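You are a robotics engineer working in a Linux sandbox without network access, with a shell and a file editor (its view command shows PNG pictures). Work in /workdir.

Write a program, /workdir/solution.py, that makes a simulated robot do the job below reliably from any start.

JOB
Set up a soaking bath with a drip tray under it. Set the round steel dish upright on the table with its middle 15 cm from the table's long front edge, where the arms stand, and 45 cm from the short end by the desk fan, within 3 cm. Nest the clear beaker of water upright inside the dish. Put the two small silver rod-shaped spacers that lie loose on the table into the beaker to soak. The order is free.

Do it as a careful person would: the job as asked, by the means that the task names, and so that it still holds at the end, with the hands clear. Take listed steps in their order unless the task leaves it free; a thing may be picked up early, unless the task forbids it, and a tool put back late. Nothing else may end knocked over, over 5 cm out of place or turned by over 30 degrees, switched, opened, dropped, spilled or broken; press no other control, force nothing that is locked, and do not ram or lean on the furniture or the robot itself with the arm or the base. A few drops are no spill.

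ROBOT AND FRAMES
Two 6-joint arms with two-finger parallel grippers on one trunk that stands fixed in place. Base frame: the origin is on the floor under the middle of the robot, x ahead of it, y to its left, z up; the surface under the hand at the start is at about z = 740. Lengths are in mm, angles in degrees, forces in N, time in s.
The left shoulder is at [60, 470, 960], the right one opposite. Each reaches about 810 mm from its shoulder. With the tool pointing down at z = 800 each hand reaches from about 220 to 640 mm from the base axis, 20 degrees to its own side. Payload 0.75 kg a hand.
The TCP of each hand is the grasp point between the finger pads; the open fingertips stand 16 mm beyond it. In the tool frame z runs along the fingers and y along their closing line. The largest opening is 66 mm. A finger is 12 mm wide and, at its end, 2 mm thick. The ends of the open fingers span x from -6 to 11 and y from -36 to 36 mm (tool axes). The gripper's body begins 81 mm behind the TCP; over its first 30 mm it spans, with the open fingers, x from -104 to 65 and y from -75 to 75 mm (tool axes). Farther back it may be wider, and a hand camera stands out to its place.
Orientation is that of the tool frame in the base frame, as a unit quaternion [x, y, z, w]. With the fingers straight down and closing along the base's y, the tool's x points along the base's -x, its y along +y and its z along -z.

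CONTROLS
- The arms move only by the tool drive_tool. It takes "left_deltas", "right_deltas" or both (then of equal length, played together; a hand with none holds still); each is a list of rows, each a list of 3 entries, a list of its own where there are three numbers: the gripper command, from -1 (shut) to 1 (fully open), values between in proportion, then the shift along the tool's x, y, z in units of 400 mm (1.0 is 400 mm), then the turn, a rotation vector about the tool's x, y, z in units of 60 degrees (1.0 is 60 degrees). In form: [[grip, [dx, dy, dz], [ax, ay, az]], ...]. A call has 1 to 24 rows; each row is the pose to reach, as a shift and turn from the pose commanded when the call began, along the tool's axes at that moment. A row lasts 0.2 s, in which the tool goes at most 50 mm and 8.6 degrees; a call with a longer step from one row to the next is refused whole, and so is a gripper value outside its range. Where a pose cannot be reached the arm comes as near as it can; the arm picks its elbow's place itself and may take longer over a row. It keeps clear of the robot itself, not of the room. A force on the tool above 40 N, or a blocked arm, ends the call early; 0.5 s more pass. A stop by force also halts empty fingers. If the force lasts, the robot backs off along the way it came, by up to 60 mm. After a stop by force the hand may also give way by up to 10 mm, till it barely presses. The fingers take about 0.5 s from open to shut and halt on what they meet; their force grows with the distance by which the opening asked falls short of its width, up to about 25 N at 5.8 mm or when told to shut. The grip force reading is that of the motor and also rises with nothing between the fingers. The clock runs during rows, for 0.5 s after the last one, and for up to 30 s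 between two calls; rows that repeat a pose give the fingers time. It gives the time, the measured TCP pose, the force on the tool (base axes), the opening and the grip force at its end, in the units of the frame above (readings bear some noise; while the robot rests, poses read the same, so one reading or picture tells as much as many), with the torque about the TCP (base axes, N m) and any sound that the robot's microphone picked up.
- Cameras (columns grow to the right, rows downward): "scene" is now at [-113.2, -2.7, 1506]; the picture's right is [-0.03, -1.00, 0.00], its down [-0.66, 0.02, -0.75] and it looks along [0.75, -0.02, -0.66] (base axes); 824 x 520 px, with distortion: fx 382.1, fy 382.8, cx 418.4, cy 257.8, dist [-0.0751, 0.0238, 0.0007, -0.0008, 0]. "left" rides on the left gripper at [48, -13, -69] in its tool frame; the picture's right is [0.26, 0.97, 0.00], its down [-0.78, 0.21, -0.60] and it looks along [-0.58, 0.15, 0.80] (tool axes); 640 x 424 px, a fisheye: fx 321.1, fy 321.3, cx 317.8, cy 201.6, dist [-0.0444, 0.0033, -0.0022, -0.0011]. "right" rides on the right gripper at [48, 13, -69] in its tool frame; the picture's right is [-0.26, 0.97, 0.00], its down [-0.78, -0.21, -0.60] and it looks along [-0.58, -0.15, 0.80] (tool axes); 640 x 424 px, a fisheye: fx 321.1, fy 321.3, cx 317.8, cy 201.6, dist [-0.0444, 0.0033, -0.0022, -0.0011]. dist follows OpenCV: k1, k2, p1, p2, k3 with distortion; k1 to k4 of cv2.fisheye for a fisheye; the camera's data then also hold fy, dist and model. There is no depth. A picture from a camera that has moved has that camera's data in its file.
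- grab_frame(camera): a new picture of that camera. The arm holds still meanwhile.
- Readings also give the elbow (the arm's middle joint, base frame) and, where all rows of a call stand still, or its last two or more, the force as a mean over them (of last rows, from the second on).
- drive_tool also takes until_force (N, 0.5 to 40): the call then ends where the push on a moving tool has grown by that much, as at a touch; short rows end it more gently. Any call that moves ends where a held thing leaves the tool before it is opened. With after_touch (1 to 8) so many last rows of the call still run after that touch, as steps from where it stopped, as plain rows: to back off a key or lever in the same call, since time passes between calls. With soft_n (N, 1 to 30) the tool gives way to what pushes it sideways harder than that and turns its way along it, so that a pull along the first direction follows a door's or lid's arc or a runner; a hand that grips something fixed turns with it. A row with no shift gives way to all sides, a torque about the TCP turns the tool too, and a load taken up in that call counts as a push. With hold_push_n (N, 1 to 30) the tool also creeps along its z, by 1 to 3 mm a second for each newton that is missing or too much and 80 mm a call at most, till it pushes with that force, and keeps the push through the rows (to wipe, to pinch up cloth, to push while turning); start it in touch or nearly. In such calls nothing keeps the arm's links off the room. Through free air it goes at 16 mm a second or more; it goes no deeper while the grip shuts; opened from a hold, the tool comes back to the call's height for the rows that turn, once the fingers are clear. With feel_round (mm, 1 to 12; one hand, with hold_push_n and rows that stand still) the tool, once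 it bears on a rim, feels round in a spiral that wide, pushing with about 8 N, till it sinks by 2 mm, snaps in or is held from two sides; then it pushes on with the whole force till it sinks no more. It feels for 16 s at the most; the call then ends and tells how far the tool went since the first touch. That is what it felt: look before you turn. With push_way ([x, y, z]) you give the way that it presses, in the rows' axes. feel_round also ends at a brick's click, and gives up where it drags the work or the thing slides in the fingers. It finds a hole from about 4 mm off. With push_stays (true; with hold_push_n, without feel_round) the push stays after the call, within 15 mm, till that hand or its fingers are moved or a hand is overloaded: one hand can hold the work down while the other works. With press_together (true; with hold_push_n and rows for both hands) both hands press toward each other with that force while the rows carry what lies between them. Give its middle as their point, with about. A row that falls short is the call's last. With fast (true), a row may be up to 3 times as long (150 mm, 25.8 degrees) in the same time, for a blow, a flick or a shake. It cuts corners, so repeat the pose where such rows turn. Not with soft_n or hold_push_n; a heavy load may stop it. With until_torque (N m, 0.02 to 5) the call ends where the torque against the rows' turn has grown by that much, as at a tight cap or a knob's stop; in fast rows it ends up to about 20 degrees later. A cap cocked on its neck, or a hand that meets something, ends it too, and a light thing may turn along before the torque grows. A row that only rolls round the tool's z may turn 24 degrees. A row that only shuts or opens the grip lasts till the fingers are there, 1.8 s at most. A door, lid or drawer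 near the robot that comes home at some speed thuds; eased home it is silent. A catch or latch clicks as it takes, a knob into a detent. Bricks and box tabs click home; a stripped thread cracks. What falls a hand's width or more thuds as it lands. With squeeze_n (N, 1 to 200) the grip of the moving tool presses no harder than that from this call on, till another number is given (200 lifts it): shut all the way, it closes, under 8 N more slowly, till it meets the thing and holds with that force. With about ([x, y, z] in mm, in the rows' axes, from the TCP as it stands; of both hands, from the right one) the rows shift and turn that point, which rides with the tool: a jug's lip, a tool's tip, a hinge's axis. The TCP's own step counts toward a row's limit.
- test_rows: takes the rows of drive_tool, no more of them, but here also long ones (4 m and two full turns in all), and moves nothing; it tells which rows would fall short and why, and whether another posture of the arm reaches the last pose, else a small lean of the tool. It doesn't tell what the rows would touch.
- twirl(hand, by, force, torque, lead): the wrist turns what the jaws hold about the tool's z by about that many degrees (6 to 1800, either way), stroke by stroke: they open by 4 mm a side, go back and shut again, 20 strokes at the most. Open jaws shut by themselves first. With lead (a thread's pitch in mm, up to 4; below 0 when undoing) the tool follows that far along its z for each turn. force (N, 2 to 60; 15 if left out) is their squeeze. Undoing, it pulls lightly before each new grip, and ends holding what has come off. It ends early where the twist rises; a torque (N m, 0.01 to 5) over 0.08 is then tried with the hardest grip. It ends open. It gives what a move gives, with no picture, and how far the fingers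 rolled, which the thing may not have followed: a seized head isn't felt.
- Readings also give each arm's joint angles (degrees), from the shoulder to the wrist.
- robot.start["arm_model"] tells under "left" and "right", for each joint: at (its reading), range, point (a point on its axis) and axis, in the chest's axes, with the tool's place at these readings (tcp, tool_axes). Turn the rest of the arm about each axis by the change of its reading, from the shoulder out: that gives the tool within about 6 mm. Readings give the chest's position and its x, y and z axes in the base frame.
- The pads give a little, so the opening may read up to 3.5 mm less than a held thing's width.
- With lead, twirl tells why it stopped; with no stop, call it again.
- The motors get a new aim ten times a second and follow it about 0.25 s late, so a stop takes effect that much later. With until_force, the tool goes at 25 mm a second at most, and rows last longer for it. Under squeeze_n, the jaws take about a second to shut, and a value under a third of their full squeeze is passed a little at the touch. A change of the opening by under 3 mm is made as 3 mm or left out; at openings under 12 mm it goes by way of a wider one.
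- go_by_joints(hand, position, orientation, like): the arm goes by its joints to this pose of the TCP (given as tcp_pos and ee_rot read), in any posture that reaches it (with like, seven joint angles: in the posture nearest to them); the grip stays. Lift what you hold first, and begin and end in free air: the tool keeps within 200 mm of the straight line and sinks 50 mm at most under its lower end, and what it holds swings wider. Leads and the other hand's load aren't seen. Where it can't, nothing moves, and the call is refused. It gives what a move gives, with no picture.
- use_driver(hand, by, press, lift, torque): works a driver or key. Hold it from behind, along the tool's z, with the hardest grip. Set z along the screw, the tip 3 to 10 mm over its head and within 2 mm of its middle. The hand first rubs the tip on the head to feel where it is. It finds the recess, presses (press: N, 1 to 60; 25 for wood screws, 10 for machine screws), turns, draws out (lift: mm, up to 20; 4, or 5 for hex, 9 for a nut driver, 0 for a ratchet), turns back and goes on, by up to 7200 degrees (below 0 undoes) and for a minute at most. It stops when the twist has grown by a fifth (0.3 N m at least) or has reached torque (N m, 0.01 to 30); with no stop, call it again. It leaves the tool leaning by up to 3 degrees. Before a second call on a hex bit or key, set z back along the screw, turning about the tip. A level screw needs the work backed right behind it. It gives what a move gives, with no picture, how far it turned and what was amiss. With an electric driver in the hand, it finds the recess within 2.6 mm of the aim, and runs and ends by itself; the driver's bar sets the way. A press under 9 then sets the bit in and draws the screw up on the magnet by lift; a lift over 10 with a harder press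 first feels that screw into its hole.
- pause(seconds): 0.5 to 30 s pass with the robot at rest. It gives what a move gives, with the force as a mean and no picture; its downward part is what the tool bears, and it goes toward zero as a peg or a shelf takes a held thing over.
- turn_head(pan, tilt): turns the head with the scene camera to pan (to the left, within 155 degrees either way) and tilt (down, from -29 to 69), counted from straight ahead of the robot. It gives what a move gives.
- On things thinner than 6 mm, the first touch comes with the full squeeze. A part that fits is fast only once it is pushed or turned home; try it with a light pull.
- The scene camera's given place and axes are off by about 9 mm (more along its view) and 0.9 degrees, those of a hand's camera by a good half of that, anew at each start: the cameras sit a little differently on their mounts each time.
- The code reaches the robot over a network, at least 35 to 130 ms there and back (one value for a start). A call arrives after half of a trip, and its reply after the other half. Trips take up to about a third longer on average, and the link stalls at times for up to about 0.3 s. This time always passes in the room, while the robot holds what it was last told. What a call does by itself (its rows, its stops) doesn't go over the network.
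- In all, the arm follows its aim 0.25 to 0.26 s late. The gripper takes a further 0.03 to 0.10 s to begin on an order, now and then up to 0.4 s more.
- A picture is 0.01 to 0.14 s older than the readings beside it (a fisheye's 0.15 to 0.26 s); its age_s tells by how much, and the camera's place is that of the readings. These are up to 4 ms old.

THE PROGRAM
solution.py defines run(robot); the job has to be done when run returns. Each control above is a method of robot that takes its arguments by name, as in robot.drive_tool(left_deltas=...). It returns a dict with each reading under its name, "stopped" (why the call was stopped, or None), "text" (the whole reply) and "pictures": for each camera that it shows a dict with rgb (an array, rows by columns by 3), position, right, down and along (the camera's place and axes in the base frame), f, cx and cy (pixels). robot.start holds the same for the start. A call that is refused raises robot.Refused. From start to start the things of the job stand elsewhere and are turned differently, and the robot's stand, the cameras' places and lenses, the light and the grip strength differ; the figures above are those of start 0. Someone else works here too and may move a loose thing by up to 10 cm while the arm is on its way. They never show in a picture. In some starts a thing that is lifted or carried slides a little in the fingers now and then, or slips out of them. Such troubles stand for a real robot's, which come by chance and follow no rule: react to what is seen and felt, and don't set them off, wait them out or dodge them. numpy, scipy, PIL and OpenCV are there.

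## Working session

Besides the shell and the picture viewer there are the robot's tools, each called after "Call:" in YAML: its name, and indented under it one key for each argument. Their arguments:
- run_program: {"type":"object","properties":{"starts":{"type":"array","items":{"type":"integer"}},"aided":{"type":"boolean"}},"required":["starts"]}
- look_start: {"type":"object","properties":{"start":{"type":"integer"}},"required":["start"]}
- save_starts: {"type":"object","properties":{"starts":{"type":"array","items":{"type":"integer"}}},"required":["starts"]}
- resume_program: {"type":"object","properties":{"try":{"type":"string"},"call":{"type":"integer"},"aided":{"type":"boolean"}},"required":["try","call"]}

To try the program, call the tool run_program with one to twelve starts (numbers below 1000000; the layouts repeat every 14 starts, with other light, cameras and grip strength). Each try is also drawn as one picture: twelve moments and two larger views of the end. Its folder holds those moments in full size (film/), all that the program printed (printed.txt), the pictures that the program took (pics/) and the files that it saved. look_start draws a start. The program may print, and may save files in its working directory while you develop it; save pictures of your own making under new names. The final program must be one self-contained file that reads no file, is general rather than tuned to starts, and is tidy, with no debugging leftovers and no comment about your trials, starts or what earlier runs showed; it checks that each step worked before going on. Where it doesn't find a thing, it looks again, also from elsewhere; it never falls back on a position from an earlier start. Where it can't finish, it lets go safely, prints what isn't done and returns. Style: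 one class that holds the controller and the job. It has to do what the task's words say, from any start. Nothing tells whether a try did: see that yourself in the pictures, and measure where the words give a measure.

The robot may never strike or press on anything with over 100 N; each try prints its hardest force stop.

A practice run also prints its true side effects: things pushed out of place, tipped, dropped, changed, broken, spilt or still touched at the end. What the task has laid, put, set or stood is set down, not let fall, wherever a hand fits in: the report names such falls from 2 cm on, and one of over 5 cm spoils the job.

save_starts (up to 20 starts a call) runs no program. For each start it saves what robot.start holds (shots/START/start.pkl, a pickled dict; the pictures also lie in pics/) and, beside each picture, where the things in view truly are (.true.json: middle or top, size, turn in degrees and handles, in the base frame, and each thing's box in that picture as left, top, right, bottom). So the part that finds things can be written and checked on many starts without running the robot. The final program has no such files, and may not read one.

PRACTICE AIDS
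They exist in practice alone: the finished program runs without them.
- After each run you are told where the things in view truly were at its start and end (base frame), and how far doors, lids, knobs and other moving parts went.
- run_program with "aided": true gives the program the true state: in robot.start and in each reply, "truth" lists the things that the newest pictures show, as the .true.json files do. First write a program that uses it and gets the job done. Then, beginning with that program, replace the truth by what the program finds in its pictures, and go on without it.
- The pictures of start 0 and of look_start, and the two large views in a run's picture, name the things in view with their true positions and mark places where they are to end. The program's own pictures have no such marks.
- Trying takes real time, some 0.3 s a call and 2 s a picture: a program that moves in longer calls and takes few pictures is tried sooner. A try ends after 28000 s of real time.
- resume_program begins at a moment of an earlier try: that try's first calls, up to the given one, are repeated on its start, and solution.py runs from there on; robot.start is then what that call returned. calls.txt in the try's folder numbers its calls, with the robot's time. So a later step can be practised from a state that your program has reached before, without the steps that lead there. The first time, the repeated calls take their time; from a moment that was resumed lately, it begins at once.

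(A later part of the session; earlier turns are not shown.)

```bash
cd /workdir && sed -n 800,1190p solution.py
```

```text
    def hidden(self, view, point):
        """Whether a vessel is in the line of sight to a point on the table, or its rim nearly so."""
        for vessel in (DISH, BEAKER):
            if vessel.name in self.rims:
                rim = self.rims[vessel.name]
                passing = crossing(view, point, rim[2])
                if off_path(rim, point, passing) < vessel.radius or apart(rim, passing) < vessel.radius + 6:
                    return True
        return False

    def find_spacers(self, wide):
        """Look over the table for the beaker and for the spacers that are still to soak, the clearest first."""
        self.overview = list(self.survey("right"))
        if wide:
            self.overview += self.survey("right", wide=True)
        if BEAKER.name not in self.rims:
            self.note_rim(BEAKER, self.overview)
        groups = []
        for view in self.overview:
            for rod in find_rods(view, *self.strip()):
                if not self.hidden(view, rod.centre) and self.spacer_grasp(rod, {}) is not None:
                    group = next((group for group in groups if apart(group[0].centre, rod.centre) < 14), None)
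                    if group is None:
                        groups.append([rod])
                    else:
                        group.append(rod)
        groups.sort(key=lambda group: -sum(rod.sharpness for rod in group))
        self.spacers = [max(group, key=lambda rod: rod.sharpness) for group in groups[:SPACER_COUNT - self.soaking]]

    def spacers_seen_soaking(self):
        """Whether both spacers show in the beaker from some side; the dish's dark floor would hide them."""
        rim = self.inspect(BEAKER).centre
        views = (self.look_at("right", rim, BEAKER.sight, yaw) for yaw in (0.0, -60.0, 60.0))
        return not self.in_dish(rim) and any(
            view and rods_in_beaker(view, fit_rim(view, BEAKER, rim).centre) == SPACER_COUNT for view in views)

    def spacer_near(self, rod, reach):
        """Look from where the hand is, and measure a spacer anew."""
        view = self.look("right")
        seen = min(find_rods(view, *self.strip(rod.centre, reach)), default=None,
                   key=lambda other: apart(other.centre, rod.centre))
        if seen is None or apart(seen.centre, rod.centre) > reach:
            seen = fit_rod(view, at_height(rod.centre, view.table_z + SPACER_WIDTH / 2))
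        if seen.sharpness < 0.45 * max(1.0, rod.sharpness) or abs(wrapped(seen.yaw - rod.yaw, 180.0)) > 25:
            raise RuntimeError("the spacer is no longer where it was")
        seen.around = things_around(view, seen)
        return seen

    # ------------------------------------------------------------ planning

    def spacer_grasp(self, rod, rims, margin=12.0, by_ends=False, tilt=0.0):
        """Tool axes with which the right hand can take a spacer among these vessels, or None.

        With `tilt` the hand is tipped over about the fingers' closing line. It leans far only for reach.
        """
        outward, yaw = bearing(rod.centre - self.arms["right"].points[1]), rod.yaw + 90.0 * by_ends
        yaws = sorted((yaw, yaw + 180.0), key=lambda either: abs(wrapped(either - outward / 2)))
        for lean in (0.0, 7.0, 14.0, 21.0, 28.0):
            reached = False
            for either in yaws:
                rot = turn(heading(yaw + 90.0) * tilt) @ pointing(either, lean, outward)
                pos = rod.centre - rot @ PAD
                if all(self.posture("right", pos - back * rot[:, 2], rot) is not None for back in (0, 125)):
                    reached = True
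                    if room(pos, rot, SPACER_GAP, rims) > margin:
                        return rot
            if reached and lean > 10:
                break
        return None

    def clearest_hold(self, rod):
        """The plainest way of taking a spacer with both fingertips about level and clear of the things around it."""
        holds = []
        for by_ends, gap, aside in SPACER_HOLDS:
            for tilt in (0.0, 15.0, -15.0):
                rot = self.spacer_grasp(rod, self.rims, 8.0, by_ends, tilt)
                if rot is not None:
                    shift = aside * rot[:, 1] + 3.0 * np.sign(tilt) * heading(rod.yaw + 90.0 * by_ends)
                    width, slant = SPACER_LENGTH if by_ends else SPACER_WIDTH, abs(rot[2, 1])
                    x, y, _ = np.abs((rod.around + 18.0 * UP - rod.centre - shift) @ rot).T
                    flaws = np.sum((x < 13.5) & (y < gap / 2 + 14.0)) / 12 + (slant * (gap + width) / 5.5) ** 2
                    holds.append(SimpleNamespace(rot=rot, gap=gap, shift=shift, width=width, flaws=flaws,
                                                 press=1.0 + slant * (gap - width) / 2))
                    if flaws < 1:
                        return holds[-1]
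        if not holds:
            raise RuntimeError("the hand has no room at a spacer")
        return min(holds, key=lambda hold: hold.flaws)

    def wall_grasp(self, vessel, rim, shifts):
        """The pose in which to pinch a vessel's wall so that it can be carried through these shifts."""
        outward, options = bearing(rim.centre + shifts[-1] - self.arms[vessel.hand].points[1]), []
        for side in range(-90, 91, 15):
            inward = outward + side
            if vessel is BEAKER and rim.spout is not None and abs(wrapped(inward + 180 - rim.spout)) < 40:
                continue
            for yaw in (inward - 90, inward + 90):
                for lean in (0.0, 8.0, 16.0):
                    rot = turn(heading(inward) * lean * -np.sign(side)) @ pointing(yaw, vessel.flare, inward)
                    pos = rim.centre - heading(inward) * vessel.pinch - vessel.depth * UP - rot[:, 0] * PAD[0]
                    options.append((8 * lean + abs(side) + abs(wrapped(yaw)) / 3, pos, rot))
        others = {name: centre for name, centre in self.rims.items() if name != vessel.name}
        for _, pos, rot in sorted(options, key=lambda option: option[0]):
            ends = pos, pos + shifts[-1]
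            passed = [pos + shift for shift in shifts] + [end - (vessel.depth + 55.0) * rot[:, 2] for end in ends]
            if (all(self.posture(vessel.hand, point, rot) is not None for point in passed)
                    and all(room(end, rot, WALL_GAP, others) > 8 for end in ends)):
                return pos, rot
        raise RuntimeError(f"there is no way to take the {vessel.name}")

    def in_dish(self, point):
        return apart(point, self.rims[DISH.name]) < DISH.radius - BEAKER.radius

    def route(self, vessel, start, end):
        """Shifts that carry a vessel just over the table, and the beaker over the dish's rim; the last sets it down."""
        way = at_height(end - start, 0.0)
        over = [share for share in np.linspace(0.0, 1.0, 41)
                if apart(start + share * way, self.rims[DISH.name]) < DISH.radius + BEAKER.radius + 20]
        if vessel is DISH or not over:
            return [LIFT * UP, way + LIFT * UP, way]
        table = -DISH.floor * self.in_dish(start) * UP
        low, high = table + LIFT * UP, table + OVER_DISH * UP
        before = [low, over[0] * way + low] if over[0] > 0 else []
        after = [over[-1] * way + low, way + low] if over[-1] < 1 else []
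        return (before + [over[0] * way + high, over[-1] * way + high] + after
                + [way + table + DISH.floor * self.in_dish(end) * UP])

    def blocks_dish(self, beaker, margin=25.0):
        return off_path(beaker, self.rims[DISH.name], self.goal) < DISH.radius + BEAKER.radius + margin

    def free_spot(self):
        """The nearest bare spot for the beaker that leaves the spacers and the dish's way free."""
        beaker = self.rims[BEAKER.name]
        spots = grid((self.corner[0] + 90, -600), (self.corner[0] + 200, -130), beaker[2], 25.0).reshape(-1, 3)
        for spot in sorted(spots, key=lambda spot: apart(spot, beaker)):
            if (apart(spot, beaker) > 40 and not self.blocks_dish(spot, 45.0) and is_bare(self.overview, spot, 45.0)
                    and all(self.spacer_grasp(rod, {BEAKER.name: spot}, 30.0) is not None for rod in self.spacers)):
                return spot
        raise RuntimeError("there is no free spot for the beaker")

    # ------------------------------------------------------------ handling

    def grip(self, hand, name, width, clearance):
        """Shut the fingers on a thing of this width, which passes over everything when lifted by `clearance`."""
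        pos, rot = self.pose(hand)
        self.held = SimpleNamespace(name=name, hand=hand, pos=pos, rot=rot, width=width, clearance=clearance,
                                    rims=dict(self.rims))
        self.arms[hand].squeeze = FIRM
        self.set_gap(hand, 0.0)
        self.check_hold()

    def check_hold(self):
        if not max(EMPTY_GAP, self.held.width - 4.5) <= self.gap(self.held.hand) <= self.held.width + 3.0:
            raise RuntimeError(f"the {self.held.name} is not held as it should be")

    def let_go(self):
        """Open the fingers and draw them back."""
        hand = self.held.hand
        self.set_gap(hand, WALL_GAP)
        self.held = None
        pos, rot = self.pose(hand)
        self.move(hand, pos - 60.0 * rot[:, 2], speed=80.0)

    def carry(self, vessel, rim, target):
        """Take a vessel by its wall and stand it at a target."""
        hand = vessel.hand
        pos, rot = self.wall_grasp(vessel, rim, self.route(vessel, rim.centre, target))
        self.travel(hand, pos - rot[:, 2] * max(vessel.depth + 55.0, SAFE_Z - pos[2]), rot, WALL_GAP)
        self.move(hand, pos - rot[:, 2] * (vessel.depth + 44.0), rot)
        near = self.confirm(vessel, hand)
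        pos = pos + near.level - rim.centre
        self.settle(hand, pos - rot[:, 2] * (vessel.depth + 29.0), rot, speed=80.0, within=2.5)
        self.confirm(vessel, hand)
        self.move(hand, pos, rot, speed=60.0, free=False)
        if self.pose(hand)[0][2] > pos[2] + 8:
            raise RuntimeError(f"the fingers met the {vessel.name} too early")
        self.grip(hand, vessel.name, WALL_WIDTH, LIFT if vessel is DISH else OVER_DISH)
        pos, shifts = self.held.pos, self.route(vessel, near.level, target)
        for shift in shifts[:-1]:
            self.settle(hand, pos + shift, rot, speed=vessel.speed, within=5.0)
            self.rims[vessel.name] = near.level + at_height(shift, 0.0)
            self.check_hold()
        if vessel is BEAKER and self.in_dish(target):
            self.confirm(DISH, hand)
        self.touch_down(hand, pos + shifts[-1], rot)
        moved = self.pose(hand)[0] - pos
        too_high = (moved - shifts[-1])[2]
        if too_high > 20 and too_high - self.slide(vessel, near.centre + moved) > 20:
            raise RuntimeError(f"the {vessel.name} came down on something")
        self.let_go()
        self.rims[vessel.name] = near.level + shifts[-1]

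    def move_beaker_aside(self):
        self.park("left")
        rim = self.inspect(BEAKER)
        self.carry(BEAKER, rim, self.free_spot())
        self.inspect(BEAKER)

    def move_dish_aside(self):
        self.park("right")
        rim = self.inspect(DISH)
        self.carry(DISH, rim, np.array([self.goal[0], rim.centre[1] + 90.0, rim.centre[2]]))
        self.park("left")

    def make_room(self, rod):
        """Move a vessel that keeps the right hand from taking this spacer, or that it cannot reach into."""
        if self.spacer_grasp(rod, {DISH.name: self.rims[DISH.name]}) is None:
            if self.in_dish(self.rims[BEAKER.name]):
                self.move_beaker_aside()
            self.move_dish_aside()
        if self.spacer_grasp(rod, self.rims) is None or self.over_beaker(0.0) is None:
            self.move_beaker_aside()

    def take_spacer(self, rod):
        """Take a spacer off the table, aiming anew from ever nearer."""
        rot = self.spacer_grasp(rod, self.rims)
        if rot is None:
            raise RuntimeError("the hand has no room at a spacer")
        self.travel("right", rod.centre - rot @ PAD - 125.0 * rot[:, 2], rot, SPACER_GAP)
        seen = self.spacer_near(rod, 20.0)
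        hold = self.clearest_hold(seen)
        rot, back = hold.rot, -hold.rot[:, 2]
        if np.linalg.norm(turn_of(rot @ self.pose("right")[1].T)) > 10:
            self.move("right", seen.centre - rot @ PAD + 125.0 * back, rot)
        self.move("right", seen.centre - rot @ PAD + 45.0 * back, rot, speed=120.0, gap=max(hold.gap, SPACER_GAP))
        pos = self.spacer_near(seen, 10.0).centre - rot @ PAD + hold.shift
        if len(seen.around) > 12:
            self.settle("right", pos + 26.0 * back, rot, speed=80.0, gap=hold.gap)
        self.settle("right", pos + 12.0 * back, rot, speed=80.0, within=2.0)
        if self.pose("right")[0][2] > pos[2] + 17:
            raise RuntimeError("the fingers met something beside the spacer")
        self.touch_down("right", pos + 2.0 * UP, rot, hold.press)
        self.grip("right", "spacer", hold.width, 130.0)
        self.arms["right"].squeeze = GENTLE
        self.move("right", self.held.pos + 50.0 * back, rot, speed=100.0)
        self.check_hold()

    def over_beaker(self, yaw):
        """Upright tool axes, near this yaw, with which the right hand reaches into the beaker."""
        for more in (0, 30, -30, 60, -60, 90, -90):
            rot = pointing(yaw + more)
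            if all(self.posture("right", self.rims[BEAKER.name] + z * UP - rot @ PAD, rot) is not None
                   for z in (30.0, -RELEASE_DEPTH)):
                return rot
        return None

    def soak_spacer(self):
        """Lower the held spacer as far into the beaker as the fingers fit, and let go of it there.

        On the way it points across the table, so that it could not roll toward the front edge.
        """
        pos, rot = self.pose("right")
        beaker, rot = self.rims[BEAKER.name], self.over_beaker(np.clip(bearing(-rot[:, 0]), -20.0, 20.0))
        if rot is None:
            raise RuntimeError("the hand does not reach into the beaker")
        beside = at_height(beaker + 95.0 * heading(bearing(pos - beaker)), pos[2])
        self.move("right", beside, rot, speed=150.0)
        self.travel("right", beaker + 20.0 * UP - rot @ PAD, rot, speed=150.0)
        self.check_hold()
        self.rims[BEAKER.name] = self.confirm(BEAKER, "right").centre
        mouth = self.rims[BEAKER.name] - rot @ PAD
        self.settle("right", mouth - 10.0 * UP, rot, speed=60.0, within=2.0)
        self.confirm(BEAKER, "right")
        depth = RELEASE_DEPTH - 0.6 * (self.held.width - SPACER_WIDTH)
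        self.move("right", mouth - depth * UP, rot, speed=40.0, free=False)
        self.check_hold()
        self.set_gap("right", self.held.width + 6.5)
        self.set_gap("right", 0.0)
        if self.gap("right") < EMPTY_GAP:
            self.held = None
            self.soaking += 1
        self.move("right", mouth + 30.0 * UP, rot, speed=80.0)
        if self.held:
            raise RuntimeError("the spacer did not leave the fingers")

    def recover(self):
        """After a mishap, put back what is still held and lift the hands clear."""
        held = self.held
        if held and self.gap(held.hand) >= EMPTY_GAP:
            if apart(self.pose(held.hand)[0], held.pos) > 15:
                self.rise(held.hand, held.pos[2] + held.clearance)
                self.move(held.hand, at_height(held.pos, self.pose(held.hand)[0][2]), held.rot, speed=BEAKER.speed)
            self.touch_down(held.hand, held.pos, held.rot)
            self.let_go()
            self.rims = held.rims
        self.held = None
        for hand in SIDE:
            self.rise(hand)

    # ------------------------------------------------------------ the job

    def prepare(self):
        """Calibrate both arms, measure the table and find the dish."""
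        self.park("right")
        if not self.arms["left"].calibrated:
            self.calibrate("left")
        if self.goal is None:
            self.find_table()
        self.arms["left"].table_z = self.inspect(DISH).centre[2] - DISH.height
        self.park("left")
        self.calibrate("right")
        return True

    def soak_spacers(self):
        """Put the spacers into the beaker; whether both are in it. One that has slipped may have fallen into it."""
        self.park("left")
        for wide in (False, True):
            self.find_spacers(wide)
            rim = self.inspect(BEAKER)
            self.arms["right"].table_z = rim.centre[2] - BEAKER.height - DISH.floor * self.in_dish(rim.centre)
            while self.spacers:
                self.make_room(self.spacers[0])
                self.take_spacer(self.spacers.pop(0))
                self.soak_spacer()
            if self.soaking == SPACER_COUNT:
                return True
        return self.spacers_seen_soaking()

    def place_dish(self):
        """Stand the dish at its place, moving the beaker out of its way first."""
        if BEAKER.name not in self.rims:
            self.inspect(BEAKER)
        for _ in range(4):
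            self.park("right")
            rim = self.inspect(DISH)
            self.note_rim(BEAKER, [rim.view])
            if apart(rim.centre, self.goal) < (NEAR_ENOUGH if self.in_dish(self.rims[BEAKER.name]) else CLOSE):
                return
            if self.blocks_dish(self.rims[BEAKER.name]):
                self.move_beaker_aside()
            else:
                self.carry(DISH, rim, self.goal)
        raise RuntimeError("the dish is not at its place")

    def nest_beaker(self):
        """Stand the beaker in the middle of the dish."""
        self.park("left")
        for _ in range(3):
            dish = self.inspect(DISH, "right").centre
            if apart(dish, self.goal) > 2 * NEAR_ENOUGH:
                raise RuntimeError("the dish has left its place")
            rim = self.inspect(BEAKER)
            floor = dish[2] - DISH.height + DISH.floor
            if apart(rim.centre, dish) < NEAR_ENOUGH and abs(rim.centre[2] - BEAKER.height - floor) < 14:
                return
            self.carry(BEAKER, rim, dish)
        raise RuntimeError("the beaker does not stand in the dish")

    def stack_vessels(self):
        """Place the dish, nest the beaker in it, and see that both have stayed there."""
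        self.place_dish()
        self.nest_beaker()
        self.park("right")
        rim = self.inspect(DISH)
        self.note_rim(BEAKER, [rim.view])
        if apart(rim.centre, self.goal) > NEAR_ENOUGH or not self.in_dish(self.rims[BEAKER.name]):
            raise RuntimeError("the dish or the beaker has left its place")
        return True

    def clear_hands(self):
        for hand in SIDE:
            self.park(hand)
        return True

    def attempt(self, step, tries):
        """Do a step, getting clear and starting it anew after each mishap; whether it was done."""
        for _ in range(tries):
            try:
                self.recover()
                return step()
            except (RuntimeError, ValueError, cv2.error) as mishap:
                print(f"Mishap: {mishap}.")
        return False

    def run(self):
        soaked = stacked = False
        if self.attempt(self.prepare, 3):
            for _ in range(2):
                soaked = self.attempt(self.soak_spacers, 8)
                stacked = self.attempt(self.stack_vessels, 8)
                if soaked:
                    break
        cleared = self.attempt(self.clear_hands, 3)
        for done, what in ((soaked, "both spacers in the beaker"), (cleared, "the hands clear"),
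                           (stacked, "the dish at its place with the beaker in it")):
            print(f"{'Done' if done else 'NOT done'}: {what}.")


def run(robot):
    SoakingBath(robot).run()
```

```bash
cd /workdir && cat mk.sh dev/hook.py dev/full.py; ls runs/048_start171; grep -n -i "stop" runs/048_start17[126]/calls.txt runs/048_start180/calls.txt | cut -c1-260 | head -20; tail -30 runs/048_start171/calls.txt | cut -c1-220
```

```text
#!/bin/bash
# mk.sh [dev file]: build solution.py
cd /workdir
if [ -n "$1" ]; then cat src/[a-y]_*.py dev/hook.py $1 > solution.py; else cat src/[a-z]_*.py > solution.py; fi
cat src/[a-y]_*.py > sol.py
python3 -c "import ast;ast.parse(open('solution.py').read())"

import pickle, time as _time, traceback
np.set_printoptions(precision=1,suppress=True,linewidth=200)
class Dev(SoakingBath):
    def __init__(s,robot):
        s.log=[]; s.f=open('log.txt','w'); s.truth={}; s.tag=''
        grab=robot.grab_frame
        class R:
            def __getattr__(_,k): return getattr(robot,k)
            def grab_frame(_,**k):
                o=grab(**k); s.now=o.get('truth',[]); s.taken=o.get('taken'); return o
            def drive_tool(_,**k):
                o=robot.drive_tool(**k)
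                if o['stopped']: s.say('STOPPED',s.tag,o['stopped'][:150],o['left_wrist_force'],o['right_wrist_force'],'t',o['time'])
                return o
        super().__init__(R())
    def say(s,*a): print('%.1f'%s.reading['time'],*a,file=s.f,flush=True)
    def things(s,k): return [x for x in s.now if k in x['name']]
    def peek(s,*k):
        s.robot.grab_frame(camera='scene'); s.say('   TRUE',[(x['name'].split()[-1],x['centre'],x['yaw'],x['tilt']) for n in k for x in s.things(n)])
    def move(s,hand,pos,rot=None,*a,**k):
        try: super().move(hand,pos,rot,*a,**k)
        finally:
            p,R=s.pose(hand); s.say(hand[0],'move',np.array(pos,float),'err',p-pos,'' if rot is None else turn_of(R@rot.T),'gap',s.gap(hand),'F',s.reading[hand+'_wrist_force'],s.reading['stopped'] or '')
    def set_gap(s,h,g):
        t=s.reading['time']
        try: super().set_gap(h,g)
        finally: s.say('   set_gap',h,g,'->',s.gap(h),'dt %.1f'%(s.reading['time']-t),s.pose(h)[0],s.reading[h+'_wrist_force'])
    def look(s,c):
        v=super().look(c); d=dict(vars(v)); d['rgb']=v.rgb.astype(np.uint8); d.pop('grey'); d['clear']=np.packbits(v.clear>.5)
        d.update(cam=c,tag=s.tag,truth=[x for x in s.now if any(k in x['name'] for k in('dish','beaker','spacer','strip'))],time=s.reading['time']); s.log.append(d); s.say('look',c,len(s.log)-1,s.tag); return v
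    def save(s): pickle.dump(s.log,open('log.pkl','wb'))
def run(robot):
    s=Dev(robot)
    def wrap(n):
        f=getattr(s,n)
        def g(*a,**k):
            s.tag=n; s.say('>>',n,*[x.name for x in a if hasattr(x,'name')]); o=f(*a,**k)
            if n in('inspect','confirm'): s.say('   =',o and (o.centre,o.level,'%.2f %.2f'%(o.shown,o.support),o.spout),[(x['centre'],x.get('tilt')) for x in s.things(a[0].name)])
            if n=='spacer_near': s.say('   =',o.centre,o.yaw,round(o.sharpness,2),len(o.around),[(x['centre'],x['yaw']) for x in s.things('spacer')])
            if n=='clearest_hold': s.say('   =',o.gap,o.shift,round(o.flaws,1))
            if n=='measure_edge': s.say('   =',o and (o[0],bearing(o[1])))
            if n=='find_table': s.say('   =',s.corner,s.goal,s.rims)
            if n=='find_spacers': s.say('   =',s.rims,[(r.centre,r.yaw,round(r.sharpness,2)) for r in s.spacers])
            if n in('grip','let_go','soak_spacer','set_gap'): s.say('   gap',s.gap('left'),s.gap('right'))
            if n in("grip","let_go","soak_spacer") and PEEK: s.peek('dish','beaker','spacer')
            return o
        g.__name__=n; setattr(s,n,g)
    PEEK='truth' in robot.start
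    for n in 'calibrate find_table find_spacers inspect confirm grip let_go carry take_spacer soak_spacer recover spacer_near measure_edge clearest_hold'.split(): wrap(n)
    try: s.run()
    except Exception: print(traceback.format_exc()[-900:])
    s.save()
calls.txt
film
film.png
pics
printed.txt
solution.py
160 255.6 s drive_tool
161 257.4 s drive_tool
162 263.0 s drive_tool
163 266.8 s drive_tool
164 270.1 s drive_tool
165 271.5 s drive_tool
166 276.7 s drive_tool
167 277.9 s drive_tool
168 278.0 s grab_frame
169 280.1 s drive_tool
170 281.3 s drive_tool
171 282.5 s drive_tool
172 283.9 s drive_tool
173 285.1 s drive_tool
174 286.3 s drive_tool
175 287.5 s drive_tool
176 288.9 s drive_tool
177 289.9 s drive_tool
178 291.7 s drive_tool
179 293.7 s drive_tool
180 294.9 s drive_tool
181 297.9 s drive_tool
182 298.0 s grab_frame
183 299.6 s drive_tool
184 299.6 s grab_frame
185 303.4 s drive_tool
186 306.8 s drive_tool
187 306.9 s grab_frame
188 310.8 s drive_tool
189 312.0 s drive_tool
```

```bash
cd /workdir && ./mk.sh dev/full.py && wc -l solution.py
```

```text
1241 solution.py
```

Call:
run_program:
  starts: [171,172,176,180]

```text
start 171: the program ran to its end; ended at 371 s after 219 calls; force stops 1, the hardest at 40 N; side effects: none; picture: runs/049_start171/film.png
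truly, at the start (base frame, mm): steel parts dish middle [435.0, 147.0, 761.0], turned -178.0 degrees; table front strip top [435.0, -170.0, 740.0], turned -90.0 degrees; lab beaker middle [412.0, -278.0, 787.0], turned 105.0 degrees; 20 mm steel spacer middle [476.0, -257.0, 743.0], turned -92.0 degrees; 20 mm steel spacer middle [506.0, -154.0, 743.0], turned 153.0 degrees; soldering iron middle [681.0, 50.0, 778.0], turned -90.0 degrees; kitchen scale tare button middle [575.0, 245.0, 759.0], slid to -0.0 (shut 0.0, open 2.0); sponge middle [630.0, 155.0, 756.0]; cell tester button middle [606.0, -250.0, 763.0], slid to -0.0 (shut 0.0, open 2.0); soldering iron cord middle [642.0, -13.0, 748.0]; green practice board middle [610.0, -120.0, 744.0], turned -84.0 degrees; green rechargeable cell middle [583.0, -355.0, 747.0], turned -95.0 degrees; soldering iron rest middle [668.0, 50.0, 761.0], turned -90.0 degrees; orange cell tester middle [635.0, -250.0, 754.0], turned -90.0 degrees; blue rechargeable cell middle [625.0, -358.0, 747.0], turned -91.0 degrees
truly, at the end (base frame, mm): steel parts dish middle [444.0, -41.0, 761.0], turned 176.0 degrees; table front strip top [435.0, -170.0, 740.0], turned -90.0 degrees; lab beaker middle [447.0, -42.0, 801.0], turned 101.0 degrees; kitchen scale tare button middle [575.0, 245.0, 759.0], slid to -0.0 (shut 0.0, open 2.0); green rechargeable cell middle [583.0, -355.0, 747.0], turned -95.0 degrees; cell tester button middle [606.0, -250.0, 763.0], slid to -0.0 (shut 0.0, open 2.0); blue memory card middle [590.0, -440.0, 741.0], turned -98.0 degrees
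truly, parts that move: kitchen scale tare button slides from 0 (shut) to 2 (open) mm: -0 at the start, -0 to -0 on the way, -0 at the end; cell tester button slides from 0 (shut) to 2 (open) mm: -0 at the start, -0 to -0 on the way, -0 at the end; desk fan vanes turns from 0 (shut) to 180 (open) degrees: 0 at the start, 0 to 0 on the way, 0 at the end; desk fan speed dial turns from 0 (shut) to 120 (open) degrees: 0 at the start, 0 to 0 on the way, 0 at the end; soldering heat dial turns from 0 (shut) to 200 (open) degrees: 0 at the start, 0 to 0 on the way, 0 at the end; soldering station switch slides from 0 (shut) to 14 (open) mm: 0 at the start, 0 to 0 on the way, 0 at the end; card writer button slides from 0 (shut) to 2 (open) mm: -0 at the start, -0 to -0 on the way, -0 at the end; battery pack switch slides from 0 (shut) to 14 (open) mm: 0 at the start, 0 to 0 on the way, 0 at the end
Mishap: the spacer is not held as it should be.
Done: both spacers in the beaker.
Done: the hands clear.
Done: the dish at its place with the beaker in it.

start 172: the program ran to its end; ended at 316 s after 194 calls; force stops 0; side effects: none; picture: runs/049_start172/film.png
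truly, at the start (base frame, mm): steel parts dish middle [351.0, 171.0, 761.0], turned -96.0 degrees; table front strip top [335.0, -120.0, 740.0], turned -90.0 degrees; lab beaker middle [317.0, -138.0, 787.0], turned -98.0 degrees; 20 mm steel spacer middle [446.0, -197.0, 743.0], turned 129.0 degrees; 20 mm steel spacer middle [403.0, -140.0, 743.0], turned -55.0 degrees; soldering iron middle [581.0, 100.0, 778.0], turned -90.0 degrees; soldering iron cord middle [542.0, 37.0, 748.0]; sponge middle [530.0, 205.0, 756.0]; soldering iron rest middle [568.0, 100.0, 761.0], turned -90.0 degrees; green practice board middle [510.0, -70.0, 744.0], turned -84.0 degrees; kitchen scale tare button middle [475.0, 295.0, 759.0], slid to -0.0 (shut 0.0, open 2.0); cell tester button middle [506.0, -200.0, 763.0], slid to -0.0 (shut 0.0, open 2.0); orange cell tester middle [535.0, -200.0, 754.0], turned -90.0 degrees; green rechargeable cell middle [483.0, -305.0, 747.0], turned -95.0 degrees; soldering station switch middle [698.0, 13.0, 807.0], slid to 0.0 (shut 0.0, open 14.0); blue rechargeable cell middle [525.0, -308.0, 747.0], turned -91.0 degrees
truly, at the end (base frame, mm): steel parts dish middle [364.0, 27.0, 761.0], turned -96.0 degrees; table front strip top [335.0, -120.0, 740.0], turned -90.0 degrees; lab beaker middle [365.0, 30.0, 801.0], turned -87.0 degrees; kitchen scale tare button middle [475.0, 295.0, 759.0], slid to -0.0 (shut 0.0, open 2.0); green rechargeable cell middle [483.0, -305.0, 747.0], turned -95.0 degrees; blue memory card middle [490.0, -390.0, 741.0], turned -98.0 degrees; cell tester button middle [506.0, -200.0, 763.0], slid to -0.0 (shut 0.0, open 2.0); blue rechargeable cell middle [525.0, -308.0, 747.0], turned -91.0 degrees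; sponge middle [530.0, 205.0, 756.0]; orange rechargeable cell middle [559.0, -311.0, 747.0], turned -87.0 degrees; black memory card middle [550.0, -390.0, 741.0], turned -84.0 degrees; orange cell tester middle [535.0, -200.0, 754.0], turned -90.0 degrees; kitchen scale middle [561.0, 350.0, 749.0], turned -90.0 degrees; purple rechargeable cell middle [601.0, -314.0, 747.0], turned -83.0 degrees; soldering iron middle [581.0, 100.0, 778.0], turned -90.0 degrees; green practice board middle [510.0, -70.0, 744.0], turned -84.0 degrees
truly, parts that move: kitchen scale tare button slides from 0 (shut) to 2 (open) mm: -0 at the start, -0 to -0 on the way, -0 at the end; cell tester button slides from 0 (shut) to 2 (open) mm: -0 at the start, -0 to -0 on the way, -0 at the end; soldering station switch slides from 0 (shut) to 14 (open) mm: 0 at the start, 0 to 0 on the way, 0 at the end; desk fan vanes turns from 0 (shut) to 180 (open) degrees: 0 at the start, 0 to 0 on the way, 0 at the end; card writer button slides from 0 (shut) to 2 (open) mm: -0 at the start, -0 to -0 on the way, -0 at the end; soldering heat dial turns from 0 (shut) to 200 (open) degrees: 0 at the start, 0 to 0 on the way, 0 at the end; battery pack switch slides from 0 (shut) to 14 (open) mm: 0 at the start, 0 to 0 on the way, 0 at the end
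Mishap: the dish is no longer seen where it was.
Done: both spacers in the beaker.
Done: the hands clear.
Done: the dish at its place with the beaker in it.

start 176: the program ran to its end; ended at 303 s after 188 calls; force stops 1, the hardest at 40 N; side effects: none; picture: runs/049_start176/film.png
truly, at the start (base frame, mm): steel parts dish middle [408.0, 158.0, 761.0], turned 87.0 degrees; table front strip top [385.0, -220.0, 740.0], turned -90.0 degrees; lab beaker middle [420.0, -333.0, 787.0], turned -56.0 degrees; 20 mm steel spacer middle [375.0, -185.0, 743.0], turned -129.0 degrees; 20 mm steel spacer middle [440.0, -217.0, 743.0], turned 50.0 degrees; soldering iron middle [631.0, 0.0, 778.0], turned -90.0 degrees; sponge middle [580.0, 105.0, 756.0]; kitchen scale tare button middle [525.0, 195.0, 759.0], slid to -0.0 (shut 0.0, open 2.0); soldering iron cord middle [592.0, -63.0, 748.0]; soldering iron rest middle [618.0, 0.0, 761.0], turned -90.0 degrees; green practice board middle [560.0, -170.0, 744.0], turned -84.0 degrees; cell tester button middle [556.0, -300.0, 763.0], slid to -0.0 (shut 0.0, open 2.0); orange cell tester middle [585.0, -300.0, 754.0], turned -90.0 degrees; green rechargeable cell middle [533.0, -405.0, 747.0], turned -95.0 degrees; kitchen scale middle [611.0, 250.0, 749.0], turned -90.0 degrees
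truly, at the end (base frame, mm): steel parts dish middle [401.0, -96.0, 761.0], turned 83.0 degrees; table front strip top [385.0, -220.0, 740.0], turned -90.0 degrees; lab beaker middle [397.0, -95.0, 801.0], turned -57.0 degrees; green rechargeable cell middle [533.0, -405.0, 747.0], turned -95.0 degrees; cell tester button middle [556.0, -300.0, 763.0], slid to -0.0 (shut 0.0, open 2.0); kitchen scale tare button middle [525.0, 195.0, 759.0], slid to -0.0 (shut 0.0, open 2.0); blue rechargeable cell middle [575.0, -408.0, 747.0], turned -91.0 degrees; orange cell tester middle [585.0, -300.0, 754.0], turned -90.0 degrees; blue memory card middle [540.0, -490.0, 741.0], turned -98.0 degrees; green practice board middle [560.0, -170.0, 744.0], turned -84.0 degrees; desk fan vanes middle [592.0, 588.0, 885.0], turned to 0.0 degrees (shut 0.0, open 180.0); kitchen scale middle [611.0, 250.0, 749.0], turned -90.0 degrees; orange rechargeable cell middle [609.0, -411.0, 747.0], turned -87.0 degrees
truly, parts that move: kitchen scale tare button slides from 0 (shut) to 2 (open) mm: -0 at the start, -0 to -0 on the way, -0 at the end; cell tester button slides from 0 (shut) to 2 (open) mm: -0 at the start, -0 to -0 on the way, -0 at the end; desk fan vanes turns from 0 (shut) to 180 (open) degrees: 0 at the start, 0 to 0 on the way, 0 at the end; soldering station switch slides from 0 (shut) to 14 (open) mm: 0 at the start, 0 to 0 on the way, 0 at the end; soldering heat dial turns from 0 (shut) to 200 (open) degrees: 0 at the start, 0 to 0 on the way, 0 at the end; card writer button slides from 0 (shut) to 2 (open) mm: -0 at the start, -0 to -0 on the way, -0 at the end; battery pack switch slides from 0 (shut) to 14 (open) mm: 0 at the start, 0 to 0 on the way, 0 at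 the end
Done: both spacers in the beaker.
Done: the hands clear.
Done: the dish at its place with the beaker in it.

start 180: the program ran to its end; ended at 270 s after 162 calls; force stops 0; side effects: none; picture: runs/049_start180/film.png
truly, at the start (base frame, mm): steel parts dish middle [341.0, 222.0, 761.0], turned -92.0 degrees; table front strip top [335.0, -170.0, 740.0], turned -90.0 degrees; lab beaker middle [398.0, -319.0, 787.0], turned 157.0 degrees; 20 mm steel spacer middle [386.0, -140.0, 743.0], turned -82.0 degrees; 20 mm steel spacer middle [452.0, -181.0, 743.0], turned 135.0 degrees; soldering iron middle [581.0, 50.0, 778.0], turned -90.0 degrees; sponge middle [530.0, 155.0, 756.0]; kitchen scale tare button middle [475.0, 245.0, 759.0], slid to -0.0 (shut 0.0, open 2.0); soldering iron cord middle [542.0, -13.0, 748.0]; soldering iron rest middle [568.0, 50.0, 761.0], turned -90.0 degrees; green practice board middle [510.0, -120.0, 744.0], turned -84.0 degrees; cell tester button middle [506.0, -250.0, 763.0], slid to -0.0 (shut 0.0, open 2.0); kitchen scale middle [561.0, 300.0, 749.0], turned -90.0 degrees; orange cell tester middle [535.0, -250.0, 754.0], turned -90.0 degrees; soldering station switch middle [698.0, -37.0, 807.0], slid to 0.0 (shut 0.0, open 14.0); green rechargeable cell middle [483.0, -355.0, 747.0], turned -95.0 degrees
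truly, at the end (base frame, mm): steel parts dish middle [357.0, -27.0, 761.0], turned -98.0 degrees; table front strip top [335.0, -170.0, 740.0], turned -90.0 degrees; lab beaker middle [357.0, -29.0, 801.0], turned 160.0 degrees; kitchen scale tare button middle [475.0, 245.0, 759.0], slid to -0.0 (shut 0.0, open 2.0); green rechargeable cell middle [483.0, -355.0, 747.0], turned -95.0 degrees; cell tester button middle [506.0, -250.0, 763.0], slid to -0.0 (shut 0.0, open 2.0); blue memory card middle [490.0, -440.0, 741.0], turned -98.0 degrees; blue rechargeable cell middle [525.0, -358.0, 747.0], turned -91.0 degrees; orange cell tester middle [535.0, -250.0, 754.0], turned -90.0 degrees; kitchen scale middle [561.0, 300.0, 749.0], turned -90.0 degrees; orange rechargeable cell middle [559.0, -361.0, 747.0], turned -87.0 degrees; sponge middle [530.0, 155.0, 756.0]; black memory card middle [550.0, -440.0, 741.0], turned -84.0 degrees; green practice board middle [510.0, -120.0, 744.0], turned -84.0 degrees; purple rechargeable cell middle [601.0, -364.0, 747.0], turned -83.0 degrees; desk fan vanes middle [542.0, 638.0, 885.0], turned to 0.0 degrees (shut 0.0, open 180.0)
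truly, parts that move: kitchen scale tare button slides from 0 (shut) to 2 (open) mm: -0 at the start, -0 to -0 on the way, -0 at the end; cell tester button slides from 0 (shut) to 2 (open) mm: -0 at the start, -0 to -0 on the way, -0 at the end; soldering station switch slides from 0 (shut) to 14 (open) mm: 0 at the start, 0 to 0 on the way, 0 at the end; desk fan vanes turns from 0 (shut) to 180 (open) degrees: 0 at the start, 0 to 0 on the way, 0 at the end; soldering heat dial turns from 0 (shut) to 200 (open) degrees: 0 at the start, 0 to 0 on the way, 0 at the end; card writer button slides from 0 (shut) to 2 (open) mm: -0 at the start, -0 to -0 on the way, -0 at the end; battery pack switch slides from 0 (shut) to 14 (open) mm: 0 at the start, 0 to 0 on the way, 0 at the end; desk fan speed dial turns from 0 (shut) to 120 (open) degrees: 0 at the start, 0 to 0 on the way, 0 at the end
Done: both spacers in the beaker.
Done: the hands clear.
Done: the dish at its place with the beaker in it.
```

```bash
cd /workdir && cp good_047.py solution.py; for s in 171 176; do echo == $s; grep -n -B16 -A8 STOPPED runs/049_start$s/log.txt | cut -c1-230; done
```

```text
== 171
184-222.0 r move [ 475.6 -259.8  882.3] err [ 0.4  0.6 -1. ] [-0.4  0.1  0. ] gap 23.8 F [-16.6, -10.4, -1.4] 
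185-222.0 >> spacer_near
186-222.0 look right 41 spacer_near
187-222.0    = [ 476.  -262.3  741.3] -90.0 0.88 0 []
188-222.0 >> clearest_hold
189-222.0    = 24.0 [0. 0. 0.] 0.0
190-224.5 r move [ 476.  -259.3  802.3] err [1.2 0.9 2.4] [ 0.2 -0.  -0.5] gap 23.8 F [4.0, 2.9, 5.5] 
191-224.5 >> spacer_near
192-224.5 look right 42 spacer_near
193-224.5    = [ 475.  -263.5  741.3] -90.0 0.9 6 []
194-226.4 r move [ 475.  -260.5  769.3] err [0.1 0.3 0.6] [0.  0.1 0.3] gap 23.8 F [3.4, 1.6, 5.7] 
195-227.8 r move [ 475.  -260.5  763.3] err [0.4 0.1 0.5] [ 0.  -0.   0.1] gap 23.8 F [2.6, 2.2, 4.8] 
196-229.0 r move [ 475.  -260.5  759.3] err [ 0.1 -0.1  0.1] [ 0. -0. -0.] gap 23.8 F [4.4, 1.8, 6.6] 
197-230.3 r move [ 475.  -260.5  755.3] err [2.1 0.1 0.7] [-0.1 -0.4 -0. ] gap 23.8 F [-15.2, -8.3, 4.9] 
198-231.5 r move [ 475.  -260.5  751.3] err [3.  0.6 4.4] [ 0.4 -0.5 -0. ] gap 24.1 F [10.7, 4.6, 14.3] 
199-232.5 >> grip
200:232.5 STOPPED grip stopped in row 1 (right hand): the force on the tool passed its limit at 40 N (the readings are from after the stop); the commanded pose is now the me [-1.0, 0.8, 0.2] [-3.2, -1.2, 1.0] t 233.4
201-234.6    set_gap right 0.0 -> 4.2 dt 2.1 [ 475.9 -258.1  757.4] [-2.5, -1.4, 0.9]
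202-234.6    gap 66.1 4.2
203-236.3 r move [ 478.  -259.8  805.7] err [-1.1 -1.6 -1.8] [-0.2  0.2  0. ] gap 4.8 F [-3.2, -1.3, -9.4] 
204-236.3 >> soak_spacer
205-240.6 r move [ 453.  -313.6  803.9] err [-1.5 -0.5  0.3] [-0.1  0.2  0.1] gap 4.8 F [17.0, 8.0, -6.2] 
206-242.4 r move [ 451.7 -314.   869.1] err [-0.8 -0.4  0.4]  gap 4.8 F [-1.1, -0.8, -9.2] 
207-244.2 r move [ 416.3 -398.9  869.1] err [-0.3  0.2  0.3] [ 0.3  0.1 -0. ] gap 4.8 F [17.2, 4.3, -2.2] 
208-244.2 >> confirm beaker
== 176
105-126.1 >> spacer_near
106-126.1 look right 28 spacer_near
107-126.1    = [ 435.1 -218.   741.7] 52.0 1.25 0 []
108-126.1 >> clearest_hold
109-126.1    = 24.0 [0. 0. 0.] 0.0
110-128.4 r move [ 436.9 -215.6  802.7] err [ 1.3  0.1 -2.5] [-0.2  0.4 -0.3] gap 24.4 F [3.9, 3.4, 6.0] 
111-128.4 >> spacer_near
112-128.4 look right 29 spacer_near
113-128.4    = [ 437.6 -217.4  741.7] 42.0 1.22 0 []
114-130.3 r move [ 439.5 -215.   769.7] err [-0.9 -0.8 -0.2] [-0.1  0.1  0.1] gap 24.4 F [3.1, 2.1, 5.4] 
115-131.5 r move [ 439.5 -215.   763.7] err [4.  1.2 2.3] [ 0.3 -0.7  0.1] gap 24.4 F [-12.9, -8.2, 4.2] 
116-132.9 r move [ 439.5 -215.   759.7] err [-0.9  0.5 -0.9] [ 0.3 -0.2 -0.2] gap 24.4 F [4.8, 1.9, 4.6] 
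117-134.1 r move [ 439.5 -215.   755.7] err [2.5 0.4 1.6] [-0.  -0.3  0.2] gap 24.4 F [-13.2, -8.3, 4.0] 
118-135.4 r move [ 439.5 -215.   751.7] err [2.2 1.2 4.2] [ 0.3 -0.5  0.1] gap 24.4 F [9.7, 5.8, 14.0] 
119-136.8 r move [ 439.5 -215.   747.7] err [2.3 1.2 8.2] [ 0.5 -0.6  0. ] gap 24.4 F [5.3, 0.4, 20.4] 
120-137.8 >> grip
121:137.8 STOPPED grip stopped in row 2 (right hand): the force on the tool passed its limit at 40 N (the readings are from after the stop); the commanded pose is now the me [-0.5, 1.5, -0.4] [-2.9, -2.2, 1.4] t 138.9
122-140.1    set_gap right 0.0 -> 4.2 dt 2.3 [ 438.3 -209.5  757. ] [-3.2, -1.2, -0.1]
123-140.1    gap 66.1 4.2
124-141.8 r move [ 441.7 -213.9  806. ] err [ 1.9 -0.2 -1.6] [-0.2 -0.1  0.1] gap 4.8 F [-1.1, -0.8, -8.8] 
125-141.8 >> soak_spacer
126-144.3 r move [ 431.4 -281.5  804.4] err [-1.1  1.1 -1.1] [ 0.4 -0.3  0.1] gap 4.8 F [14.4, 8.4, -5.9] 
127-146.1 r move [ 429.9 -280.8  869.4] err [ 1.  -0.4 -0.3]  gap 4.8 F [-1.7, -2.2, -9.5] 
128-148.1 r move [ 417.2 -374.   869.4] err [-0.7 -1.1  3.1] [ 0.3 -0.5  0.1] gap 4.8 F [15.4, 5.1, -2.0] 
129-148.1 >> confirm beaker
```

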